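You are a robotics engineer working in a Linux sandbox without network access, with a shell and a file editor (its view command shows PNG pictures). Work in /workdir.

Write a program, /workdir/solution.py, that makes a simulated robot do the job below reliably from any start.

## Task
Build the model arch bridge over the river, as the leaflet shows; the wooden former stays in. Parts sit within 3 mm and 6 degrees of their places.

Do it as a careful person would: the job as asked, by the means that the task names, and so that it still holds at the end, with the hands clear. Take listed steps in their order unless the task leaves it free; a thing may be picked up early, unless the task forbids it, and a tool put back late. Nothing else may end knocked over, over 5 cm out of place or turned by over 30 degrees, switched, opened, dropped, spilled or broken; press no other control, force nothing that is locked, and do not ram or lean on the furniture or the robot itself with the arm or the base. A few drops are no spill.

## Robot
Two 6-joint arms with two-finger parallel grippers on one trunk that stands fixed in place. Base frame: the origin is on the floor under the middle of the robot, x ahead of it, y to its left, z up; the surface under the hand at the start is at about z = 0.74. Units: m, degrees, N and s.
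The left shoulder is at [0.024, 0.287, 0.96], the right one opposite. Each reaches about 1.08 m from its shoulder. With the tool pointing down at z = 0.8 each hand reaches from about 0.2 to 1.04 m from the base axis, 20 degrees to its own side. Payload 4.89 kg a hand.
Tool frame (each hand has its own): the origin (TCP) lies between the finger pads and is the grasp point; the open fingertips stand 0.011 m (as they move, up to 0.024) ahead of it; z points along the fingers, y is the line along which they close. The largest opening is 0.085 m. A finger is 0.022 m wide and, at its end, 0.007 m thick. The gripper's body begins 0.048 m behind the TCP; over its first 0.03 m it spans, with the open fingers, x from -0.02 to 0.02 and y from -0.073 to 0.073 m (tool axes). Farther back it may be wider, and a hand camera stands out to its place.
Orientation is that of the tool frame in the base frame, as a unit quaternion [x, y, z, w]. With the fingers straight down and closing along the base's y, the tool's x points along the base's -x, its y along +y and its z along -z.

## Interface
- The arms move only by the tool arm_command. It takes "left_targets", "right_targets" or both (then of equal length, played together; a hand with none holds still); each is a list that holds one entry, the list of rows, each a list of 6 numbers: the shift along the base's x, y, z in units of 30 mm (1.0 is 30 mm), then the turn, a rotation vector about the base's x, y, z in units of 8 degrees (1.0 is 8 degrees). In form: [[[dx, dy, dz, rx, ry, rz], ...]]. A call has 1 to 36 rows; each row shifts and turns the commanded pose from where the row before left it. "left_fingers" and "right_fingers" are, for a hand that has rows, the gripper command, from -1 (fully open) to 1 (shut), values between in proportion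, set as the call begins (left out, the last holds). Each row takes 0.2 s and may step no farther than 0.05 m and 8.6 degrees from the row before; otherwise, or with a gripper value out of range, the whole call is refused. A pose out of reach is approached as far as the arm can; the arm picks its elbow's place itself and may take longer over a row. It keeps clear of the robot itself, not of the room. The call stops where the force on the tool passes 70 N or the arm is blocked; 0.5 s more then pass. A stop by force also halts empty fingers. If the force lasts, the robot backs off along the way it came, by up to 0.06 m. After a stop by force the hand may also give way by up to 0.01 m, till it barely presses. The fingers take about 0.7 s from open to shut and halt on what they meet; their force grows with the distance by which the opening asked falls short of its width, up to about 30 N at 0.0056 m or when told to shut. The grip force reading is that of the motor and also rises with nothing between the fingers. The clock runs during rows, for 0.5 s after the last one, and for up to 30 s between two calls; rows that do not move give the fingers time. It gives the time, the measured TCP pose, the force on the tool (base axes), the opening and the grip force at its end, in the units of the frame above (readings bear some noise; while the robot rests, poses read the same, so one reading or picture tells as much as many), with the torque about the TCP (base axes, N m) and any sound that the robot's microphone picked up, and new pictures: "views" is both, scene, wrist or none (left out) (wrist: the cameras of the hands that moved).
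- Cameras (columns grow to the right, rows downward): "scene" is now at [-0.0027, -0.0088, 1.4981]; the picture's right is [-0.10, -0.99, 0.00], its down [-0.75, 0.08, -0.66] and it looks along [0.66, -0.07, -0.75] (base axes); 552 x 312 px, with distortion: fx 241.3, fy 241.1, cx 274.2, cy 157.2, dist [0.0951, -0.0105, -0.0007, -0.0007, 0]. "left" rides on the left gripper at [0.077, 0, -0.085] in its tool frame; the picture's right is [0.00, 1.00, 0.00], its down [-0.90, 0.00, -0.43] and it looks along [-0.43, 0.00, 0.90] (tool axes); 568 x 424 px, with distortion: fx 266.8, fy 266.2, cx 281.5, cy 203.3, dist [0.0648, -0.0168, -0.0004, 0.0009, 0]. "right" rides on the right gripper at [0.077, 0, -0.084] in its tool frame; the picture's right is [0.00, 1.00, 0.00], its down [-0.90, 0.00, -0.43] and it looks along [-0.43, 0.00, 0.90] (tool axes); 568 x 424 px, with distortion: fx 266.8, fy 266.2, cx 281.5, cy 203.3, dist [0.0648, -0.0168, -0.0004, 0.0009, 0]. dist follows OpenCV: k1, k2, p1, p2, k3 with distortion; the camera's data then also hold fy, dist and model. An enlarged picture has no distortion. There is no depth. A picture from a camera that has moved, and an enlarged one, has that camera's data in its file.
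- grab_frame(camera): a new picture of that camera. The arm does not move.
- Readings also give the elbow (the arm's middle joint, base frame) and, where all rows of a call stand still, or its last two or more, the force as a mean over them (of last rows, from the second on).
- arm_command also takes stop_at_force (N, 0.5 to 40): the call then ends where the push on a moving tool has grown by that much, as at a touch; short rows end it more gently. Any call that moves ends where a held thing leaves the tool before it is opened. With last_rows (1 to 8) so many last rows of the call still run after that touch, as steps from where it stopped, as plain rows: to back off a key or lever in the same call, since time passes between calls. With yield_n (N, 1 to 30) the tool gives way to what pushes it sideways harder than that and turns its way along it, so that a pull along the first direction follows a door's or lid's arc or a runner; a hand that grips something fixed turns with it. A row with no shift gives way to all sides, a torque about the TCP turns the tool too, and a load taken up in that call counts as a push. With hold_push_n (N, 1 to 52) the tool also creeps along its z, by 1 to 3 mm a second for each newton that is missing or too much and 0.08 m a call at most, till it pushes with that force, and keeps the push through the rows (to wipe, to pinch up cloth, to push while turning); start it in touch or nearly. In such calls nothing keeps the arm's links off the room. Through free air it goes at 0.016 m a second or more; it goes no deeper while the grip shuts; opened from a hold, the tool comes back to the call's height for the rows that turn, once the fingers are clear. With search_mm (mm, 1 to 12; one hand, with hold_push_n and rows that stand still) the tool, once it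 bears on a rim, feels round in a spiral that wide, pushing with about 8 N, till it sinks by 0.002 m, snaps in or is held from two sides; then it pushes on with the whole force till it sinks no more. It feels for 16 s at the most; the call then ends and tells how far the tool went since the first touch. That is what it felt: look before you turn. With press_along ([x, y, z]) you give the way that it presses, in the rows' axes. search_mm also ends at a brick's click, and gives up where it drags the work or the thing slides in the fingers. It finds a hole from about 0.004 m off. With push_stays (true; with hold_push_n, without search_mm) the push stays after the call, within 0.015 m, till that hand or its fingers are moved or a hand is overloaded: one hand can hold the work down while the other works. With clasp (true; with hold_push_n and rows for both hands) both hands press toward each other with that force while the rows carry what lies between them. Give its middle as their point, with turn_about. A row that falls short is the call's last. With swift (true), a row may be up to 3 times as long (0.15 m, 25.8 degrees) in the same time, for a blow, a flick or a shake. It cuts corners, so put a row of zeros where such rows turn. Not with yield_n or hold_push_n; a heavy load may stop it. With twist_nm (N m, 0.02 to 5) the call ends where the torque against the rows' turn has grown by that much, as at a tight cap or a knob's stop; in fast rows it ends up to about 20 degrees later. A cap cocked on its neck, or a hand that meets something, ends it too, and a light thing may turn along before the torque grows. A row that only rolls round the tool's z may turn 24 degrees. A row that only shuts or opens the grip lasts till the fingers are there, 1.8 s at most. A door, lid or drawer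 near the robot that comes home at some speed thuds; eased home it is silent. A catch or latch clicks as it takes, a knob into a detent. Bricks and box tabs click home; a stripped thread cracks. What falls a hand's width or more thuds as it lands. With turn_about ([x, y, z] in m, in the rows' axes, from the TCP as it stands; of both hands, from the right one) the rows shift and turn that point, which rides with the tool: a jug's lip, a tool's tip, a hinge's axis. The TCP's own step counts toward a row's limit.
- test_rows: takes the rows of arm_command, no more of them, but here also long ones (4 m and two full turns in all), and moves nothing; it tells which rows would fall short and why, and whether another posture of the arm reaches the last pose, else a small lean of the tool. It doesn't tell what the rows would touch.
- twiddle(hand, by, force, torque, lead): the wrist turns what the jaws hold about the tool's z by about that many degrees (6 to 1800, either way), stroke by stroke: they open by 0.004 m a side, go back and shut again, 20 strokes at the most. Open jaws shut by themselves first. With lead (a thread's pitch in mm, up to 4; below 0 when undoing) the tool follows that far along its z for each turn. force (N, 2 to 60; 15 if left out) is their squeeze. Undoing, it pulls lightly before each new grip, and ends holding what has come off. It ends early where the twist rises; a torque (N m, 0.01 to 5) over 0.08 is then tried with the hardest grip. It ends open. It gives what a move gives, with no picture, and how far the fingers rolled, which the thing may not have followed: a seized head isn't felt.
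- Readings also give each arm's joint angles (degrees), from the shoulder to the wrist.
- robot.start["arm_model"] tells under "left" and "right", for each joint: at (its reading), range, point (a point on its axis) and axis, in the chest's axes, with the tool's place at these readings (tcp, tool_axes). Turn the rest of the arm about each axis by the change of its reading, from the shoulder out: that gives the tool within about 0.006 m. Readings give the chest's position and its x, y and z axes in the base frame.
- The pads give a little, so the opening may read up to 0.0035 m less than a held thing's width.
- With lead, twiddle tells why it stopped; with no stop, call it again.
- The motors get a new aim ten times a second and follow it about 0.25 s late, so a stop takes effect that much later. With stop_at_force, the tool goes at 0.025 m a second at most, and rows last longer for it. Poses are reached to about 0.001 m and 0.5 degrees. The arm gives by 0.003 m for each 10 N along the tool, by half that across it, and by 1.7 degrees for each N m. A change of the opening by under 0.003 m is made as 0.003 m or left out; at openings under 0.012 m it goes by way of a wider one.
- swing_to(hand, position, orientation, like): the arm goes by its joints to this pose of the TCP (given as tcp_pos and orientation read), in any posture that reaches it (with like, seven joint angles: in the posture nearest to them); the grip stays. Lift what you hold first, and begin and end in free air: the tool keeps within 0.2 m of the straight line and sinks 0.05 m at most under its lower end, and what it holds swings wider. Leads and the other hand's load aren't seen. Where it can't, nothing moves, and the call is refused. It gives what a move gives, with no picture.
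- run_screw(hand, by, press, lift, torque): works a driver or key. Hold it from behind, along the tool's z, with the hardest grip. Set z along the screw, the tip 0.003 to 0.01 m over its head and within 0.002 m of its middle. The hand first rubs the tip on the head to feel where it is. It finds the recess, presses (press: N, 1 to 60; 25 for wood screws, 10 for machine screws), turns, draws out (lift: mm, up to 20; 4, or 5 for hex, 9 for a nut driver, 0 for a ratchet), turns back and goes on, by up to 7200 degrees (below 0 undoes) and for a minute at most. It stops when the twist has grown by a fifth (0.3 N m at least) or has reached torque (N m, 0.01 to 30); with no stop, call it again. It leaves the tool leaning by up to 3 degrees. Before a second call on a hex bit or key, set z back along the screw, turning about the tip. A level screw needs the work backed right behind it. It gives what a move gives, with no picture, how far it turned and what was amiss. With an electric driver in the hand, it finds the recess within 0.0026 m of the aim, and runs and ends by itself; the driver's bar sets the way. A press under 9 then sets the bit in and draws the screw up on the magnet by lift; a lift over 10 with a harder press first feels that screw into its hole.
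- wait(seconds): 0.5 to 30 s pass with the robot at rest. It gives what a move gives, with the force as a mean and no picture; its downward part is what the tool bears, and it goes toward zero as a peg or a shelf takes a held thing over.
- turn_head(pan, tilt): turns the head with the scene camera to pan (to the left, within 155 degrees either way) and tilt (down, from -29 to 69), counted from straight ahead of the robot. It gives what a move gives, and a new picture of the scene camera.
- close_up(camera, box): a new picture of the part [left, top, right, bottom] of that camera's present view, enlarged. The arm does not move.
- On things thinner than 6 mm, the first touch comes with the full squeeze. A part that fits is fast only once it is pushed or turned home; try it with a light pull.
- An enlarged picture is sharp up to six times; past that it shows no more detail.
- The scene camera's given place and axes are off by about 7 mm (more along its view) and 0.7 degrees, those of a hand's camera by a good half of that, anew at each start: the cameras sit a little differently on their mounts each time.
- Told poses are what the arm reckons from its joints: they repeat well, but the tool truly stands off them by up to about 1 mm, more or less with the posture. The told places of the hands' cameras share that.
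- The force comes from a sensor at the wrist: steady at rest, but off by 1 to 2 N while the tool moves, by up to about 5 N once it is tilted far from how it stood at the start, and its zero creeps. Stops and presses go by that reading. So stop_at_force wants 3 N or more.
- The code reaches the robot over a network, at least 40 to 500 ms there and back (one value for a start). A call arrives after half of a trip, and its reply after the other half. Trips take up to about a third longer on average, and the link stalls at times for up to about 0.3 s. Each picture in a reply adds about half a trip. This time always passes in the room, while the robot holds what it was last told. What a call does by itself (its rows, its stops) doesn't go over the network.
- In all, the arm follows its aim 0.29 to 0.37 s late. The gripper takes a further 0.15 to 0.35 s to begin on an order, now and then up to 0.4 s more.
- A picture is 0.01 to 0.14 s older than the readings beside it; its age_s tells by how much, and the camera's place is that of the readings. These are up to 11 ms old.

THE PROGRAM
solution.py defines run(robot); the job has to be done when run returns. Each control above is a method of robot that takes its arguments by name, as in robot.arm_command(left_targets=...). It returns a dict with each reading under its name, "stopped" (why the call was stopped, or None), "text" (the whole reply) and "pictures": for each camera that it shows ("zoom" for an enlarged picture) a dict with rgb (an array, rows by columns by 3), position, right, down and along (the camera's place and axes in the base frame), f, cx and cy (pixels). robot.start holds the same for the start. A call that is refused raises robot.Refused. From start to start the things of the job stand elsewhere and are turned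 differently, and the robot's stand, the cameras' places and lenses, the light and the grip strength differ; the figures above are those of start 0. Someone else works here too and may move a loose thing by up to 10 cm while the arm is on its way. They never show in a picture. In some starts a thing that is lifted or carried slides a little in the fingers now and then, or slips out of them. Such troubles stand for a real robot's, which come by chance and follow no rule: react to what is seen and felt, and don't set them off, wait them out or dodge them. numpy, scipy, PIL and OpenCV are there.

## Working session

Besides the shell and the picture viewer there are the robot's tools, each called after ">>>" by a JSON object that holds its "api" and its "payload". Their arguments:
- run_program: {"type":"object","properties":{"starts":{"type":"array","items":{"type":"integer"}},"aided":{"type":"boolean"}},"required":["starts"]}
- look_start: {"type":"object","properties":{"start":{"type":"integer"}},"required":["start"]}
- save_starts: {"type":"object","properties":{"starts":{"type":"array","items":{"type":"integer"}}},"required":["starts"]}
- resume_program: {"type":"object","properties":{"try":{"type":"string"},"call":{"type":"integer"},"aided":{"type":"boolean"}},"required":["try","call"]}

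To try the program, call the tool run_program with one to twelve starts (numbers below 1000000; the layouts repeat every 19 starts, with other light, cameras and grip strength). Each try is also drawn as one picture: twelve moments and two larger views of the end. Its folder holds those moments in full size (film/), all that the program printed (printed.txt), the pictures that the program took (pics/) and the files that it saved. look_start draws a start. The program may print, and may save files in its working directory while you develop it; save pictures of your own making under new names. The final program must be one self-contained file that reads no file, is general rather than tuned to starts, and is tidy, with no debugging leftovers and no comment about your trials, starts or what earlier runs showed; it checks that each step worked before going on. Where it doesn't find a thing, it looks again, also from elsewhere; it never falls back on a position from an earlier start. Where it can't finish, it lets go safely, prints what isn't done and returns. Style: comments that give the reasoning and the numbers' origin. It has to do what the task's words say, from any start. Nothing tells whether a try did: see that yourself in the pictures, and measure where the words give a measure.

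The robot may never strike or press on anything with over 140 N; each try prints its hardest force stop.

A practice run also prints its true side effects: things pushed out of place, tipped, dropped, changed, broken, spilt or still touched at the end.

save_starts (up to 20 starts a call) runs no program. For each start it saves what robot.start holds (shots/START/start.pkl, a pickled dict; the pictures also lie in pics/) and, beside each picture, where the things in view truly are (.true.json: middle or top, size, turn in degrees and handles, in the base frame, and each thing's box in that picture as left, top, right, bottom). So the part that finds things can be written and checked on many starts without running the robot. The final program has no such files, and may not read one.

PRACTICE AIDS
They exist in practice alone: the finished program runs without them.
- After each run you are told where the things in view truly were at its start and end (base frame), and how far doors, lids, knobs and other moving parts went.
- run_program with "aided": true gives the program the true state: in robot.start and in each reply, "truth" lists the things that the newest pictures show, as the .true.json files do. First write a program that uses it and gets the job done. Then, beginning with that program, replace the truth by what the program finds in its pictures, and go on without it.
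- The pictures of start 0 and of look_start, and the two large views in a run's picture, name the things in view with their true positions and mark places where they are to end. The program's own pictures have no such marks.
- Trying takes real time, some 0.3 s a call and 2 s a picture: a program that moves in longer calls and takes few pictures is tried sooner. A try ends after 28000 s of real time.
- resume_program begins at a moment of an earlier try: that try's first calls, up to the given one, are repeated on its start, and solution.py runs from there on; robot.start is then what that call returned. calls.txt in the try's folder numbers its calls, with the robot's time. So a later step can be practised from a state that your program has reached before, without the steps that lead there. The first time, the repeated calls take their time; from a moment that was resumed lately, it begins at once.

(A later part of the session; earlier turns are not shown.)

View /workdir/v/a.png

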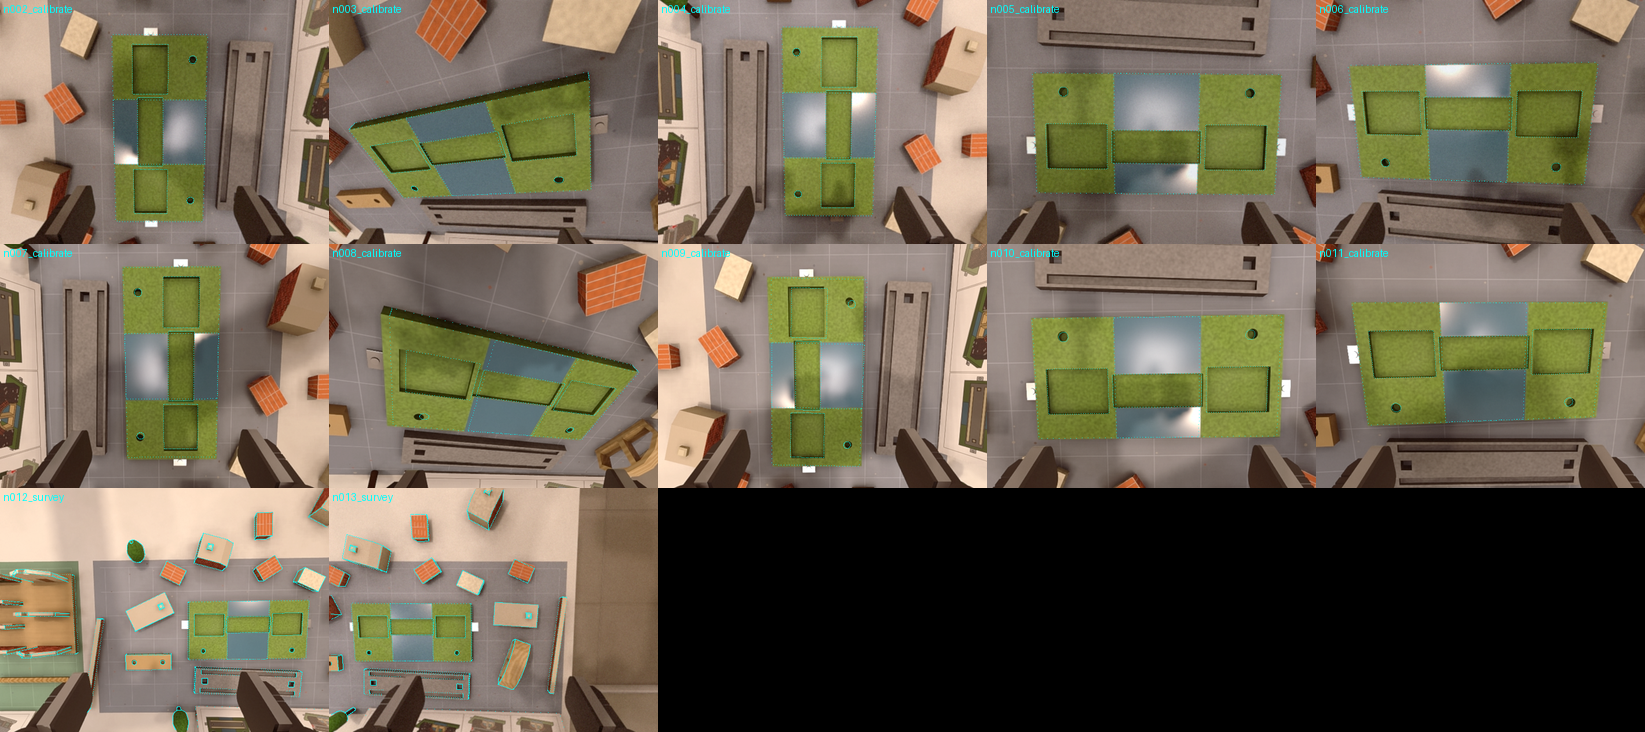

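```bash
cd /workdir && ls && wc -l src/*.py && cat build.sh && cat src/p1_shapes.py
```

```text
__pycache__
body.py
build.sh
cal0.pkl
cams.pkl
data.py
devlib.py
dv.py
kin.py
leaf.pkl
m1.py
m2.py
meas.py
mont.py
mount0.pkl
o1.txt
o2.txt
ov.py
pics
runs
shots
solution.py
src
start0
t1.py
t10.py
t11.py
t12.py
t13.py
t14.py
t2.py
t3.py
t4.py
t5.py
t6.py
t7.py
t8.py
t9.py
v
vw.py
  324 src/p1_shapes.py
  163 src/p2_vision.py
  221 src/p3_search.py
  273 src/p4_plan.py
  135 src/p5_robot.py
  306 src/p6_job.py
   26 src/z_dev.py
 1448 total
#!/bin/bash
# build.sh [final]
cd /workdir
if [ "$1" = final ]; then cat src/p*.py | grep -v '#dev$' > solution.py; else cat src/p*.py src/z_dev.py > solution.py; fi
python3 -m py_compile solution.py && wc -l solution.py
"""Build the model arch bridge in the leaflet's order.

The head camera finds the base, the parts and the things round them. The hand
cameras are calibrated on the base and then measure each part on the table, in
the fingers and in its place. All of this matches solid models to the edges
and colours in enlarged pictures. Grasps and ways are checked against the same
models, and a part is let go only when the arm has felt it at seat height.

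Lengths are in mm, angles in degrees, and poses are 4 x 4 matrices.
"""
import functools
import itertools
from dataclasses import dataclass

import cv2
import numpy as np
from numpy.linalg import inv, norm
from scipy.ndimage import gaussian_filter1d
from scipy.spatial import ConvexHull
from scipy.spatial.transform import Rotation

TABLE = 740.0  # the table's height as the task gives it; refined on the base
X, Y, Z = np.eye(3)


# ------------------------------------------------------------------- poses

def pose(position=(0, 0, 0), rotation=np.eye(3)):
    matrix = np.eye(4)
    matrix[:3, :3], matrix[:3, 3] = rotation, position
    return matrix


def shift(x=0.0, y=0.0, z=0.0):
    return pose((x, y, z))


def turn(vector):
    """The turn by a rotation vector in degrees."""
    return pose(rotation=cv2.Rodrigues(np.radians(np.asarray(vector, float)))[0])


def nudge(change):
    """The pose for three shifts and three turns."""
    return pose(change[:3]) @ turn(change[3:6])


def difference(start, end):
    """The shift and the turn, along the outer axes, from one pose to another."""
    rotation = Rotation.from_matrix(end[:3, :3] @ start[:3, :3].T)
    return np.r_[end[:3, 3] - start[:3, 3], rotation.as_rotvec(degrees=True)]


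def apply(matrix, points):
    return np.asarray(points) @ matrix[:3, :3].T + matrix[:3, 3]


def unit(vector):
    return vector / (norm(vector, axis=-1, keepdims=True) + 1e-12)


def upending(down):
    """The turn that brings the direction `down` to the bottom."""
    angle = np.degrees(np.arccos(np.clip(-down[2], -1, 1)))
    return turn(angle * unit(np.cross(down, -Z) + 1e-9 * X))


# ------------------------------------------------------------------ solids

def block(xs, ys, zs):
    return np.array(list(itertools.product(xs, ys, zs)), float)


def prism(profile, width):
    """A profile of (x, z) points, drawn out along y."""
    return np.array([(x, y, z) for x, z in profile for y in (-width / 2, width / 2)])


def mirrored(profile):
    return profile + [(-x, z) for x, z in profile]


def circle(x, y, z, radius, corners=24):
    angles = np.arange(corners) * 2 * np.pi / corners
    return np.c_[x + radius * np.cos(angles), y + radius * np.sin(angles), np.full(corners, z)]


def lathe(profile):
    """A profile of (radius, z) points, turned about z."""
    return np.vstack([circle(0, 0, z, radius) for radius, z in profile])


def rectangle(xs, ys, z):
    return block(xs, ys, [z])[[0, 1, 3, 2]]


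def chamfered(corners, size):
    """A solid with its bottom edges broken."""
    low = corners[:, 2] == 0
    foot = corners[low] - size * np.sign(corners[low])
    return np.vstack([corners[~low], corners[low] + size * Z, foot])


def peg(x, z, length):
    """A square peg of 10 mm that tapers to 6 mm over its last 2 mm."""
    return np.vstack([block((x - 5, x + 5), (-5, 5), (z, z + length - 2)),
                      block((x - 3, x + 3), (-3, 3), [z + length])])


def faces_of(corners):
    """The faces of a convex solid as rows (normal, offset), negative inside."""
    planes = ConvexHull(corners).equations
    return planes[np.unique(planes.round(3), axis=0, return_index=True)[1]]


def outside(solids, points):
    """How far points lie outside the nearest convex solid (too little near corners)."""
    return np.min([(points @ faces[:, :3].T + faces[:, 3]).max(-1) for faces in solids], axis=0)


def hidden(solids, points, eye):
    """Which points a convex solid screens from the eye; grazing by 0.2 mm doesn't count."""
    screened = np.zeros(len(points), bool)
    for faces in solids:
        height = points @ faces[:, :3].T + faces[:, 3] + 0.2
        rise = (eye - points) @ faces[:, :3].T + 1e-9
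        crossing = -height / rise
        screened |= (np.where(rise < 0, crossing, 0).max(1).clip(0)
                     < np.where(rise > 0, crossing, 1).min(1).clip(None, 1))
    return screened


def spaced(start, end, step):
    """Points along a line, half a step clear of its ends."""
    count = max(1, round(norm(end - start) / step))
    return start + (np.arange(count)[:, None] + 0.5) / count * (end - start)


class Shape:
    """A union of convex solids, sampled along its edges and over its faces.

    paint(point, normal) names a spot's material, or None where it has no one
    colour. marks are closed lines on upward faces, such as a pocket's rim.
    grips are (closing axis, width, points to grip at), the usual one first.
    alike is the number of turns about z that look the same, 0 for any turn.
    """

    def __init__(self, name, solids, paint, marks=(), grips=(), alike=1):
        self.name, self.grips, self.alike = name, grips, alike
        self.solids = [faces_of(corners) for corners in solids]
        self.corners = np.vstack(solids)
        self.middle = (self.corners.min(0) + self.corners.max(0)) / 2
        self.radius = norm(self.corners - self.middle, axis=1).max()
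        self._sample_edges(solids, marks, step=max(1.2, self.radius / 100))
        self._sample_faces(solids, paint, step=max(3.0, self.radius / 25))
        self.cloud = np.vstack([self.corners, self.edges[::2], self.spots])
        self.core = (self.spots - 3 * self.normals)[outside(self.solids, self.spots - 3 * self.normals) < -2.5]

    def _sample_edges(self, solids, marks, step):
        lines = []
        for corners, faces in zip(solids, self.solids):
            touching = np.abs(corners @ faces[:, :3].T + faces[:, 3]) < 0.02
            for i, j in itertools.combinations(range(len(faces)), 2):
                ends = corners[touching[:, i] & touching[:, j]]
                if len(ends) > 1:
                    order = np.argsort(ends @ np.cross(faces[i, :3], faces[j, :3]))
                    lines.append((ends[order[0]], ends[order[-1]], faces[i, :3], faces[j, :3]))
        for line in marks:
            normal = unit(np.cross(line[1] - line[0], line[2] - line[1]))
            normal = normal * np.sign(normal[2])
            lines += [(first, last, normal, normal) for first, last in zip(line, np.roll(line, 1, axis=0))]
        rows = []
        for first, last, left, right in lines:
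            # Long edges are sampled more thinly, or they would outvote a thing's ends.
            points = spaced(first, last, step * max(1, norm(last - first) / 30) ** 0.7)
            # Where two solids join flush, one side of their edge has no open face.
            beside = points[:, None] + 0.07 * np.array([left, right]) - 0.02 * np.array([right, left])
            rows += [(point, unit(last - first), left, right)
                     for point in points[outside(self.solids, beside).min(1) > 0.01]]
        self.edges, self.ways, self.left, self.right = np.array(rows).transpose(1, 0, 2)
        # A bend of under 35 degrees shows only where it is part of the outline.
        bend = (self.left * self.right).sum(1)
        self.gentle = (bend > np.cos(np.radians(35))) & (bend < 0.9999)

    def _sample_faces(self, solids, paint, step):
        rows = []
        for corners, faces in zip(solids, self.solids):
            for face in faces:
                rim = corners[np.abs(corners @ face[:3] + face[3]) < 0.02]
                u = unit(np.cross(face[:3], Z if abs(face[2]) < 0.99 else Y))
                v = np.cross(face[:3], u)
                across, up = (spaced(a * (rim @ a).min(), a * (rim @ a).max(), step) for a in (u, v))
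                points = (across[:, None] + up).reshape(-1, 3) - face[3] * face[:3]
                points = points[(outside([faces], points) < 0.02)
                                & (outside(self.solids, points + 0.1 * face[:3]) > 0.05)]
                rows += [[point, face[:3]] for point in points]
        self.spots, self.normals = np.array(rows).transpose(1, 0, 2)
        self.materials = [paint(*row) for row in rows]

    def showing(self, sight):
        """Which edge samples face an eye that lies along `sight` from them."""
        left, right = (self.left * sight).sum(-1) > 0, (self.right * sight).sum(-1) > 0
        return np.where(self.gentle, left != right, left | right)


@dataclass(eq=False)
class Thing:
    shape: Shape
    pose: np.ndarray
    score: float = 0.0

    @property
    def middle(self):
        return apply(self.pose, self.shape.middle)

    @property
    def corners(self):
        return apply(self.pose, self.shape.corners)

    @property
    def cloud(self):
        return apply(self.pose, self.shape.cloud)


# ----------------------------------------------------------------- the kit
# All sizes were measured on the kit with the hand cameras, to about 0.3 mm.
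# A part's x runs along the bridge (outward for abutment and spandrel), its y
# across it, and z up from its bottom. The base's y points away from the trees.

def masonry(point, normal):
    """Brick on the sides and the outer end, plain stone elsewhere."""
    wall = abs(normal[1]) > 0.9 and abs(point[1]) > 20 or normal[0] > 0.9 and point[0] > 29
    return "brick" if wall and point[2] > 4 else "stone"


def voussoir(name, depth, paint):
    """One of the five wedges of the arch, lying on its inner face."""
    return Shape(name, [prism(mirrored([(11.8, 0), (15.6, 17.8)]), depth)], paint, alike=2,
                 grips=[(Y, depth, [(0, 0, 14)]),
                        (Z, 17.8, [(0, y, 8.9) for y in (0, -12, 12)]),
                        (X, 31.2, [(0, 0, 15)])])


BASE = Shape(
    "base", [block((-122, 122), (-72, 48), (0, 13.5))],
    lambda p, n: "river" if abs(p[0]) < 42.2 and abs(p[1]) > 18 and n[2] > 0.9 else "grass",
    marks=[rectangle((-44.7, 44.7), (-16.7, 16.7), 13.5),
           rectangle((-42.2, 42.2), (-72, 48), 13.5)]
    + [rectangle((49.2 * side, 110.6 * side), (-22.7, 22.7), 13.5) for side in (-1, 1)]
    + [circle(92 * side, -54, 13.5, 4.75, 12) for side in (-1, 1)])
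ABUTMENT = Shape(
    "abutment",
    [chamfered(prism([(-30.2, 0), (30.2, 0), (30.2, 44), (-14.4, 44), (-30.2, 35)], 43.8), 1.3),
     peg(12, 44, 7)], masonry,
    grips=[(Y, 43.6, [(0, 0, 29), (12, 0, 29), (-12, 0, 29), (0, 0, 20)]),
           (X, 60.4, [(0, y, 27) for y in (0, -10, 10)]),
           (Z, 44, [(-5, y, 22) for y in (0, -10, 10)])])
FORMER = Shape(
    "former",
    [chamfered(prism(mirrored([(44, 0), (44, 8.5)]), 32), 1.3),
     prism(mirrored([(44, 8.5), (49.4, 32.3), (33.6, 49.9), (11.9, 59.6)]), 32)],
    lambda p, n: "wood" if abs(n[1]) < 0.9 or p[2] > 51 or p[2] < 7 else None, alike=2,
    grips=[(Y, 32, [(0, 0, 47), (-20, 0, 45), (20, 0, 45), (0, 0, 30)]),
           (Z, 59.6, [(0, y, 29.8) for y in (0, -6, 6)])])
SEGMENT = voussoir("arch segment", 43.2, lambda p, n: "tile" if n[2] > 0.9 or abs(n[1]) > 0.9 else "stone")
KEYSTONE = voussoir("keystone", 46.1, lambda p, n: "cream")
SPANDREL = Shape(
    "spandrel",
    [prism([(-1.8, 0), (42, 0), (42, 36.5), (-23.2, 36.5), (-23.2, 23.9)], 43.4),
     prism([(-23.2, 23.9), (-23.2, 36.5), (-42, 36.5), (-42, 32.3)], 43.4),
     peg(24, 36.5, 9)], masonry,
    grips=[(Y, 43.4, [(10, 0, 24), (26, 0, 24), (-6, 0, 27), (14, 0, 16)]),
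           (Z, 36.5, [(6, y, 18.25) for y in (0, -10, 10)])])
DECK = Shape(
    "deck", [block((-112, 112), (-27.5, 27.5), (0, 11.7))], lambda p, n: "road", alike=2,
    marks=[rectangle((-100.7, 100.7), (15.4 * side, 24.6 * side), 11.7) for side in (-1, 1)]
    + [rectangle((86 * side, 98 * side), (-6, 6), 11.7) for side in (-1, 1)],
    grips=[(Y, 55, [(x, 0, 13.5) for x in (0, -30, 30, -60, 60, -90, 90)])])
PARAPET = Shape(
    "parapet", [chamfered(block((-100, 100), (-4.25, 4.25), (0, 21.7)), 1)],
    lambda p, n: "brick" if abs(n[1]) > 0.9 and 4 < p[2] < 19 else "stone", alike=2,
    grips=[(Y, 8.5, [(x, 0, 19) for x in (0, -30, 30, -60, 60, -85, 85)]),
           (Z, 22, [(x, 0, 11) for x in (0, -60, 60)])])
TREE = Shape(
    "tree", [lathe([(3.1, 0), (4.1, 1), (4.1, 33)]),
             lathe([(4.1, 33), (14.5, 39), (15.5, 59), (10.5, 82), (2.6, 102)])],
    lambda p, n: "bark" if p[2] < 33 else "leaf", alike=0,
    grips=[(Y, 30.5, [(0, 0, 57)])])

# Things that have to stay untouched, measured with the head camera to about 2 mm:
# the trees' stand, the next kit's rack of walls, and the leaflet, which leans back.
STAND = Shape("tree stand", [block((-48, 48), (-16, 16), (0, 13.5))], lambda p, n: "wood",
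              marks=[circle(x, 0, 13.5, 4.75, 12) for x in (-30, 30)], alike=2)
RACK = Shape(
    "rack", [block((-86.5, 86.5), (-82, 82), (0, 12))]
    + [prism(mirrored([(35.5, 12), (35.5, 66), (8, 96)]), 6) + (42.5, y, 0) for y in (-70, 0, 70)]
    + [block((-77, -17), (y - 3, y + 3), (12, 64)) for y in (-70, -23, 23, 70)],
    lambda p, n: "wood" if p[2] <= 12 else "brick" if p[1] < 10 and p[0] > 0 and n[1] > 0.9 else None)
LEAN = turn(X * 30)
LEAFLET = Shape(
    "leaflet", [apply(LEAN, block((-211.5, 211.5), (-3, 0), (0, 305)))],
    lambda p, n: None if n[1] < 0.5 or p[2] > 235 else "white" if min(p[0] % 101, -p[0] % 101) < 5
    else "print" if abs(abs(p[0]) % 101 - 50) < 25 and abs(p[2] % 76.5 - 38) < 9 else None)


def arch(angle):
    """A wedge's seat: its inner face lies 56.5 mm from the arch's centre."""
    return shift(z=13.6) @ turn(Y * angle) @ shift(z=56.5)


def either_end(x, z):
    return [shift(x, 0, z), shift(-x, 0, z) @ turn(Z * 180)]


# The leaflet's steps: a part's shape and its seats in the base's frame.
STEPS = [(ABUTMENT, either_end(80, 8)),
         (FORMER, [shift(z=10)]),
         (SEGMENT, [arch(48), arch(-48)]),
         (SEGMENT, [arch(24), arch(-24)]),
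         (KEYSTONE, [arch(0)]),
         (SPANDREL, either_end(68, 52)),
         (DECK, [shift(z=88.4)]),
         (PARAPET, [shift(0, -20, 95.3), shift(0, 20, 95.3)]),
         (TREE, [shift(92, -54, 4), shift(-92, -54, 4)])]
```

```bash
cd /workdir && cat src/p2_vision.py src/p3_search.py
```

```text
# ---------------------------------------------------------------- pictures

class View:
    """An undistorted picture with its camera's pose (right, down, along)."""

    def __init__(self, rgb, camera, f, centre, screens=()):
        self.rgb, self.camera, self.f = rgb.astype(np.float32), camera, f
        self.centre = np.asarray(centre, float)
        self.screens = list(screens)  # (solids, pose) of the gripper in front of the lens

    @property
    def eye(self):
        return self.camera[:3, 3]

    def pixels(self, local):
        """The pixels of points that are given in the camera's axes."""
        return local[..., :2] * (self.f / local[..., 2:].clip(1)) + self.centre

    def project(self, points):
        return self.pixels(apply(inv(self.camera), points))

    def contains(self, pixels, border=3):
        return ((pixels > border) & (pixels < np.subtract(self.rgb.shape[1::-1], border + 1))).all(-1)

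    def scale(self, point):
        """Pixels per mm at a point."""
        return self.f / max(apply(inv(self.camera), point)[2], 1)

    def sees(self, points, things):
        """Which points lie in the picture with none of the things in front of them."""
        seen = self.contains(self.project(points))
        ray = unit(points.mean(0) - self.eye)
        spread = norm(np.cross(points - self.eye, ray), axis=1).max()
        near = [(thing.shape.solids, thing.pose) for thing in things
                if norm(np.cross(thing.middle - self.eye, ray)) < spread + thing.shape.radius]
        for solids, place in near + self.screens:
            back = inv(place)
            seen[seen] = ~hidden(solids, apply(back, points[seen]), apply(back, self.eye))
        return seen


def sample(image, pixels):
    pixels = np.asarray(pixels, np.float32)
    return cv2.remap(image, pixels[..., 0], pixels[..., 1], cv2.INTER_LINEAR,
                     borderMode=cv2.BORDER_REPLICATE)


def stitched(views):
    """One view from enlargements that were taken from the same place."""
    if len(views) == 1:
        return views[0]
    f = min(view.f for view in views)
    corners = np.vstack([(np.array([(0, 0), view.rgb.shape[1::-1]]) - view.centre) * f / view.f
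                         for view in views])
    centre, size = -corners.min(0), tuple(np.ptp(corners, axis=0).astype(int))
    rgb = np.zeros(size[::-1] + (3,), np.float32)
    for view in views:
        warp = np.c_[np.eye(2) * f / view.f, centre - view.centre * f / view.f]
        cv2.warpAffine(view.rgb, warp, size, rgb, cv2.INTER_LINEAR, cv2.BORDER_TRANSPARENT)
    return View(rgb, views[0].camera, f, centre, views[0].screens)


# ------------------------------------------------------ fitting to the edges

@dataclass
class Edges:
    """Edge samples of a thing and the pixels at which a picture shows them."""
    points: np.ndarray   # in the thing's frame
    pixels: np.ndarray
    across: np.ndarray   # the edge's normal in the picture
    found: np.ndarray
    trust: np.ndarray
    scale: float         # pixels per mm


def find_edges(view, thing, others, reach):
    """Look for a step of colour up to `reach` mm across each visible edge sample."""
    shape, scale = thing.shape, view.scale(thing.middle)
    chosen = np.flatnonzero(shape.showing(apply(inv(thing.pose), view.eye) - shape.edges))
    chosen = chosen[view.sees(apply(thing.pose, shape.edges[chosen]), [thing, *others])]
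    if not len(chosen):
        return None
    points = shape.edges[chosen]
    pixels = view.project(apply(thing.pose, points))
    along = unit(view.project(apply(thing.pose, points + shape.ways[chosen])) - pixels)
    across = along[:, ::-1] * (-1, 1)
    reach = max(reach * scale, 1.5)
    # More blur at a longer reach wipes out mortar lines and keeps true steps.
    blur = max(0.9, reach / 4)
    steps = np.arange(-np.ceil(reach + 3 * blur), np.ceil(reach + 3 * blur) + 0.1, 0.5)
    line = pixels[:, None] + across[:, None] * steps[:, None]
    profile = np.mean([sample(view.rgb, line + along[:, None] * side * max(1, scale / 2))
                       for side in range(-2, 3)], axis=0)
    profile /= profile.mean((1, 2), keepdims=True) + 25  # as much weight in shadow as in light
    slope = norm(gaussian_filter1d(profile, 2 * blur, axis=1, order=1), axis=2) * 5 * blur
    peaks = (slope >= np.roll(slope, 1, 1)) & (slope >= np.roll(slope, -1, 1)) & (abs(steps) <= reach)
    best = (slope * peaks * np.exp(-(steps / reach) ** 2)).argmax(1).clip(1, len(steps) - 2)
    before, peak, after = (slope[np.arange(len(best)), best + k] for k in (-1, 0, 1))
    offset = steps[best] + 0.25 * ((after - before) / (2 * peak - before - after + 1e-9)).clip(-2, 2)
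    # Grain alone gives steps of about 4 %. Shadows blur the edges on the table.
    found = peaks.any(1) & (peak > 0.05)
    trust = found * (peak / 0.15).clip(0, 1)
    trust *= np.where(apply(thing.pose, points)[:, 2] < TABLE + 2.5, 0.3, 1)
    return Edges(points, pixels + across * offset[:, None], across, found, trust, scale)


def fit(arrange, spread, others=(), reaches=(4, 2.5, 1.5, 1, 0.7)):
    """Fit parameters, expected at zero within `spread`, to the edges in pictures.

    arrange(parameters) gives (view, camera pose, thing) for each thing in each
    picture. Returns the parameters and the share of the edges that agree.
    """
    spread = np.asarray(spread, float)
    values, support = np.zeros(len(spread)), 0.0

    def misses(trial):
        return np.concatenate([
            ((view.pixels(apply(inv(camera) @ thing.pose, edges.points)) - edges.pixels)
             * edges.across).sum(1) for (view, camera, thing), edges in zip(arrange(trial), found) if edges])

    for reach in reaches:
        arranged, found = arrange(values), []
        for view, camera, thing in arranged:
            view.camera = camera
            company = [other for shown, _, other in arranged if shown is view and other is not thing]
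            found.append(find_edges(view, thing, [*others, *company], reach))
        if not any(found):
            return values, 0.0
        trust, good, scale = (np.concatenate(column) for column in zip(*[
            (edges.trust, edges.found, np.full(len(edges.found), edges.scale)) for edges in found if edges]))
        # Errors of model and lens are shared between neighbouring samples, so a
        # sample counts as good to no better than 0.7 mm or a pixel.
        noise, tolerance = np.maximum(0.7 * scale, 1), np.maximum(reach / 3 * scale, 0.5)
        start, origin = misses(values), values
        slopes = np.array([(misses(values + step) - start) * 100
                           for step in np.diag(spread / 100)]).T
        for _ in range(5):
            miss = start + slopes @ ((values - origin) / spread)
            weighted = slopes.T * trust / noise ** 2 / (1 + (miss / tolerance) ** 2)
            values = values - spread * np.linalg.solve(
                weighted @ slopes + np.eye(len(spread)), weighted @ miss + values / spread)
        support = np.mean(good & (np.abs(misses(values)) < np.maximum(0.6 * scale, 1)))
    for view, camera, _ in arrange(values):
        view.camera = camera
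    return values, support


def fitted(view, thing, others, spread, frame=None, **options):
    """The thing moved onto its edges, by about `spread` along and about the frame's axes.

    The default frame has the robot's axes and lies in the thing's middle.
    """
    frame = pose(thing.middle) if frame is None else frame
    local = inv(frame) @ thing.pose
    values, support = fit(
        lambda change: [(view, view.camera, Thing(thing.shape, frame @ nudge(change) @ local))],
        spread, [other for other in others if other is not thing], **options)
    return Thing(thing.shape, frame @ nudge(values) @ local, support)


ON_TABLE = (5, 5, 0.01, 0.01, 0.01, 8)  # a spread that lets a thing slide and turn only


# ---------------------------------------------------------- finding things

# A tone is (redness, blueness, brightness) in log units against the mat's grey,
# which takes out each camera's cast. These are the tones of upward faces,
# followed by the scatter of the first two; both were read off pictures of the kit.
TONES = {
    "bark": (0.25, -0.05, -0.55, 0.20, 0.20), "brick": (0.65, -0.28, -0.20, 0.18, 0.12),
    "cream": (0.13, -0.24, 0.50, 0.05, 0.05), "grass": (-0.14, -0.75, 0.10, 0.07, 0.17),
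    "leaf": (-0.40, -1.05, 0.20, 0.11, 0.28), "print": (0.14, -0.15, 0.30, 0.10, 0.10),
    "river": (-0.30, 0.13, -0.10, 0.07, 0.08), "road": (0.10, -0.05, -0.05, 0.05, 0.05),
    "stone": (0.19, -0.23, 0.37, 0.06, 0.06), "tile": (0.60, -0.46, -0.10, 0.10, 0.11),
    "wood": (0.27, -0.44, 0.20, 0.07, 0.10), "white": (0.13, -0.14, 0.48, 0.05, 0.04),
    "mat": (0.00, 0.00, 0.00, 0.04, 0.04), "green mat": (-0.13, -0.24, 0.09, 0.06, 0.06)}
MATERIALS = list(TONES)
GROUND = ("white", "mat", "green mat")


def tones_of(rgb, grey):
    red, green, blue = np.moveaxis(np.log((rgb + 10) / (grey + 10)), -1, 0)
    # Shade is warmer than light; the terms in green cancel that.
    return np.stack([red - 0.87 * green, blue - 1.14 * green, green], -1).astype(np.float32)


def grey_in(view, points):
    """The mat's colour: the bluest of what shows at points that lie mostly on it."""
    pixels = view.project(points[view.sees(points, [])])
    colours = sample(cv2.blur(view.rgb, (3, 3)), pixels[None])[0]
    blueness = (colours[:, 2] + 10) / (colours[:, 0] + 10)
    return np.median(colours[blueness >= np.median(blueness)], axis=0)


def likelihood(tones, material, shaded):
    """How dense a material's tones are here. Upright faces are darker and vary more."""
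    red, blue, bright, *scatter = TONES[material]
    scatter = np.float32(scatter + [0.3 if shaded else 0.2])
    miss = ((tones - np.float32([red, blue, bright - 0.6 * shaded])) / scatter) ** 2
    return (1 + miss.sum(-1) / 7) ** -5 / scatter.prod()


@functools.lru_cache(None)
def outline(shape, sight):
    """The edge samples and coloured spots that show from a direction, well shuffled."""
    sight, shuffle = unit(np.array(sight, float)), np.random.default_rng(0).permutation
    edges = np.flatnonzero(shape.showing(sight))
    spots = np.flatnonzero((shape.normals @ sight > 0.25) & np.array(shape.materials, bool))
    edges = shuffle(edges[~hidden(shape.solids, shape.edges[edges], sight * 1e4)])
    spots = shuffle(spots[~hidden(shape.solids, shape.spots[spots], sight * 1e4)])
    return edges, spots, np.array([MATERIALS.index(shape.materials[spot]) for spot in spots], int)


class Finder:
    """Searches one picture for things, round about a point."""

    PIXELS_PER_MM = 0.8  # enough for the smallest part; smooths the bricks' pattern away

    def __init__(self, view, grey, about):
        self.view = view
        factor = min(1.0, self.PIXELS_PER_MM / view.scale(about))
        rgb = cv2.resize(view.rgb, None, fx=factor, fy=factor, interpolation=cv2.INTER_AREA)
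        self.small = View(rgb, view.camera, view.f * factor, (view.centre + 0.5) * factor - 0.5)
        smooth = cv2.GaussianBlur(rgb, (0, 0), 1.0)
        tones = tones_of(smooth, grey)
        # A material's share of a pixel, against bare ground and an even spread of other tones.
        ground = sum(likelihood(tones, name, False) for name in GROUND) / 5
        self.shares = np.stack([
            1 / (1 + (12 + ground * (name not in GROUND)) / likelihood(tones, name, shaded))
            for name in MATERIALS for shaded in (False, True)], -1)
        # Steps of colour, sorted into 8 directions and widened for each grid of the search.
        dx, dy = (cv2.Sobel(np.log(smooth + 25), cv2.CV_32F, *order) / 8 for order in ((1, 0), (0, 1)))
        twice = np.arctan2(2 * (dx * dy).sum(-1), (dx * dx - dy * dy).sum(-1))
        strength = np.sqrt((dx * dx + dy * dy).sum(-1))
        ridge = strength > 0.75 * cv2.dilate(strength, np.ones((3, 3)))
        strength = ridge * ((strength - 0.01) / 0.03).clip(0, 1)
        steps = np.stack([strength * (-np.cos(twice - k * np.pi / 4)).clip(0) ** 3 for k in range(8)], -1)
        self.steps = {grid: cv2.dilate(steps, np.ones((size, size)))
                      for grid, size in ((8, 7), (4, 5), (2, 3), (1, 1))}
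        for maps in (self.shares, *self.steps.values()):
            maps[[0, -1]] = maps[:, [0, -1]] = 0.2  # what lies outside the picture

    def _look_up(self, maps, pixels, layers):
        column, row = (np.rint(pixels[..., k]).clip(0, maps.shape[1 - k] - 1).astype(np.int32) for k in (0, 1))
        return maps[row, column, layers]

    def rate(self, shape, poses, grid, count):
        """For each pose, how well edges and colours match, both from 0 to 1."""
        local = (inv(self.view.camera) @ poses).astype(np.float32)
        sights = -np.einsum("nij,ni->nj", local[:, :3, :3], local[:, :3, 3]) - shape.middle
        sights = np.rint(4 * unit(sights)).astype(int)
        keys = sights @ (100, 10, 1)
        ratings = np.zeros((len(poses), 2))
        for key in np.unique(keys):
            group = np.flatnonzero(keys == key)
            edges, spots, materials = (part[:count] for part in outline(shape, tuple(sights[group[0]])))
            if not len(spots):
                continue
            points = np.vstack([shape.edges[edges], shape.edges[edges] + shape.ways[edges], shape.spots[spots]])
            placed = points.astype(np.float32) @ local[group, :3, :3].transpose(0, 2, 1) + local[group, None, :3, 3]
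            here, ahead, flat = np.split(self.small.pixels(placed), [len(edges), 2 * len(edges)], axis=1)
            way = np.rint(np.arctan2(*np.moveaxis(ahead - here, -1, 0)[::-1]) * 8 / np.pi).astype(np.int32) % 8
            shaded = poses[group, 2, :3] @ shape.normals[spots].T < 0.6
            ratings[group, 0] = self._look_up(self.steps[grid], here, way).mean(1)
            ratings[group, 1] = self._look_up(self.shares, flat, 2 * materials + shaded).mean(1)
        return ratings

    def candidates(self, shape, rest, places, count):
        """The best distinct poses of a thing that lies as `rest` over places on an 8 mm grid."""
        arm = norm(apply(rest, shape.corners)[:, :2], axis=1).max()
        upright = rest[2, 2] > 0.99
        span = (2 * np.pi / shape.alike if shape.alike else 0) if upright else 2 * np.pi
        yaws = np.arange(0, span, 8 / arm) if span else np.zeros(1)
        tries = np.c_[np.repeat(places, len(yaws), axis=0), np.tile(yaws, len(places))]
        around = np.array([(x, y, 0, yaw / arm) for x in (-1, 1) for y in (-1, 1)
                           for yaw in ((-1, 1) if span else (0,))])
        for grid, samples, keep in ((8, 20, 1200), (4, 50, 300), (2, 100, 2400)):
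            poses = np.tile(np.eye(4, dtype=np.float32), (len(tries), 1, 1))
            poses[:, 0, 0] = poses[:, 1, 1] = np.cos(tries[:, 3])
            poses[:, 1, 0], poses[:, 0, 1] = np.sin(tries[:, 3]), -np.sin(tries[:, 3])
            poses[:, :3, 3] = tries[:, :3]
            poses = poses @ rest.astype(np.float32)
            scores = self.rate(shape, poses, grid, samples).prod(1)
            order = np.argsort(-scores)
            # Only a few tries go on from each 24 mm cell, so that one clear thing can't crowd out the rest.
            cells = (tries[order, :2] // 24) @ (1000, 1)
            by_cell = np.argsort(cells, kind="stable")
            rank = np.empty(len(order), int)
            rank[by_cell] = np.arange(len(order)) - np.searchsorted(cells[by_cell], cells[by_cell])
            order = order[rank < keep // 20][:keep]
            best = [Thing(shape, poses[k].astype(float), scores[k]) for k in order]
            tries = (tries[order, None] + around * grid / 4).reshape(-1, 4)
        chosen = []
        for thing in best:
            if len(chosen) < count and all(apart(thing, other) > 10 for other in chosen):
                chosen.append(thing)
        return chosen

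    def judged(self, thing, others):
        """How well the picture bears a thing out, and how much of the thing it can show."""
        shape, view = thing.shape, self.view
        sight = tuple(np.rint(8 * unit(apply(inv(thing.pose), view.eye) - shape.middle)))
        _, spots, materials = (part[:300] for part in outline(shape, sight))
        found = find_edges(view, thing, others, 2)
        if not found or not len(spots):
            return 0.0, 0.0
        miss = ((view.project(apply(thing.pose, found.points)) - found.pixels) * found.across).sum(1)
        agree = found.found & (np.abs(miss) < max(0.8 * found.scale, 1))
        points = apply(thing.pose, shape.spots[spots])
        shaded = shape.normals[spots] @ thing.pose[2, :3] < 0.6
        shares = self._look_up(self.shares, self.small.project(points), 2 * materials + shaded)
        seen = view.sees(points, others)
        return agree.mean() * np.sqrt(shares[seen].sum() / max(seen.sum(), 1)), seen.mean()


CONVINCING = 0.45  # true things score 0.6 to 0.95, chance likenesses seldom over 0.4


def search(finders, wanted, places, known, rests=lambda shape: [np.eye(4)]):
    """Find up to wanted[shape] things of each shape over the places, clear of the known things.

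    Each picture makes offers and all pictures judge them. The finders come sharpest first.
    """
    offers = []
    for finder in finders:
        shown = places[finder.view.contains(finder.view.project(places))]
        for shape, number in wanted.items():
            for rest in rests(shape) if len(shown) else ():
                for thing in finder.candidates(shape, rest, shown, 2 * number + 3):
                    if not any(overlap(thing, other) for other in known):
                        thing = fitted(finder.view, thing, known, ON_TABLE, reaches=(5, 3, 2, 1))
                        if finder.judged(thing, known)[0] > 0.3 and not any(
                                other.shape is shape and apart(thing, other) < 4 for other in offers):
                            offers.append(thing)
    # The cameras disagree by a mm or two, so each judges its own fit of an offer.
    copies = {thing: [fitted(finder.view, thing, known, np.multiply(ON_TABLE, 0.4), reaches=(3, 2, 1))
                      for finder in finders] for thing in offers}

    def judge(thing):
        scores, seen = np.array([finder.judged(copy, known + found)
                                 for finder, copy in zip(finders, copies[thing])]).T
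        thing.score = scores @ seen / max(seen.sum(), np.sqrt(seen.sum()), 1e-3)

    found = []
    for thing in offers:
        judge(thing)
    while offers:
        # Big things go first: a corner of one can pass for a small thing, but not the other way.
        best = max(offers, key=lambda thing: (thing.score - 0.35) * np.sqrt(thing.shape.radius))
        offers.remove(best)
        if best.score > CONVINCING and sum(thing.shape is best.shape for thing in found) < wanted[best.shape]:
            found.append(best)
            offers = [thing for thing in offers if not overlap(thing, best)]
            for thing in offers:
                if norm(thing.middle - best.middle) < best.shape.radius + 150:
                    judge(thing)
    return found


def apart(one, other):
    """How far the worst corner of a thing lies from any corner of another of its shape."""
    if one.shape.alike == 0:
        ends = one.shape.middle * [[0], [2]]
        return norm(apply(one.pose, ends) - apply(other.pose, ends), axis=1).max()
    return norm(one.corners[:, None] - other.corners, axis=2).min(1).max()


def overlap(one, other):
    """Whether two things would share more room than the errors of seeing explain."""
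    if norm(one.middle - other.middle) > one.shape.radius + other.shape.radius:
        return False
    return any(outside(a.shape.solids, apply(inv(a.pose) @ b.pose, b.shape.core)).min(initial=1) < 0
               for a, b in ((one, other), (other, one)))


def grid(frame, xs, ys, step=8):
    """Points on a frame's floor."""
    return apply(frame, block(np.arange(xs[0], xs[1] + 1, step), np.arange(ys[0], ys[1] + 1, step), [0]))


MAT = (-290, 290), (-160, 130)  # the part of the mat that surely lies round the base
KIT = {ABUTMENT: 2, FORMER: 1, SEGMENT: 4, KEYSTONE: 1, SPANDREL: 2, DECK: 1, PARAPET: 2, TREE: 2}
```

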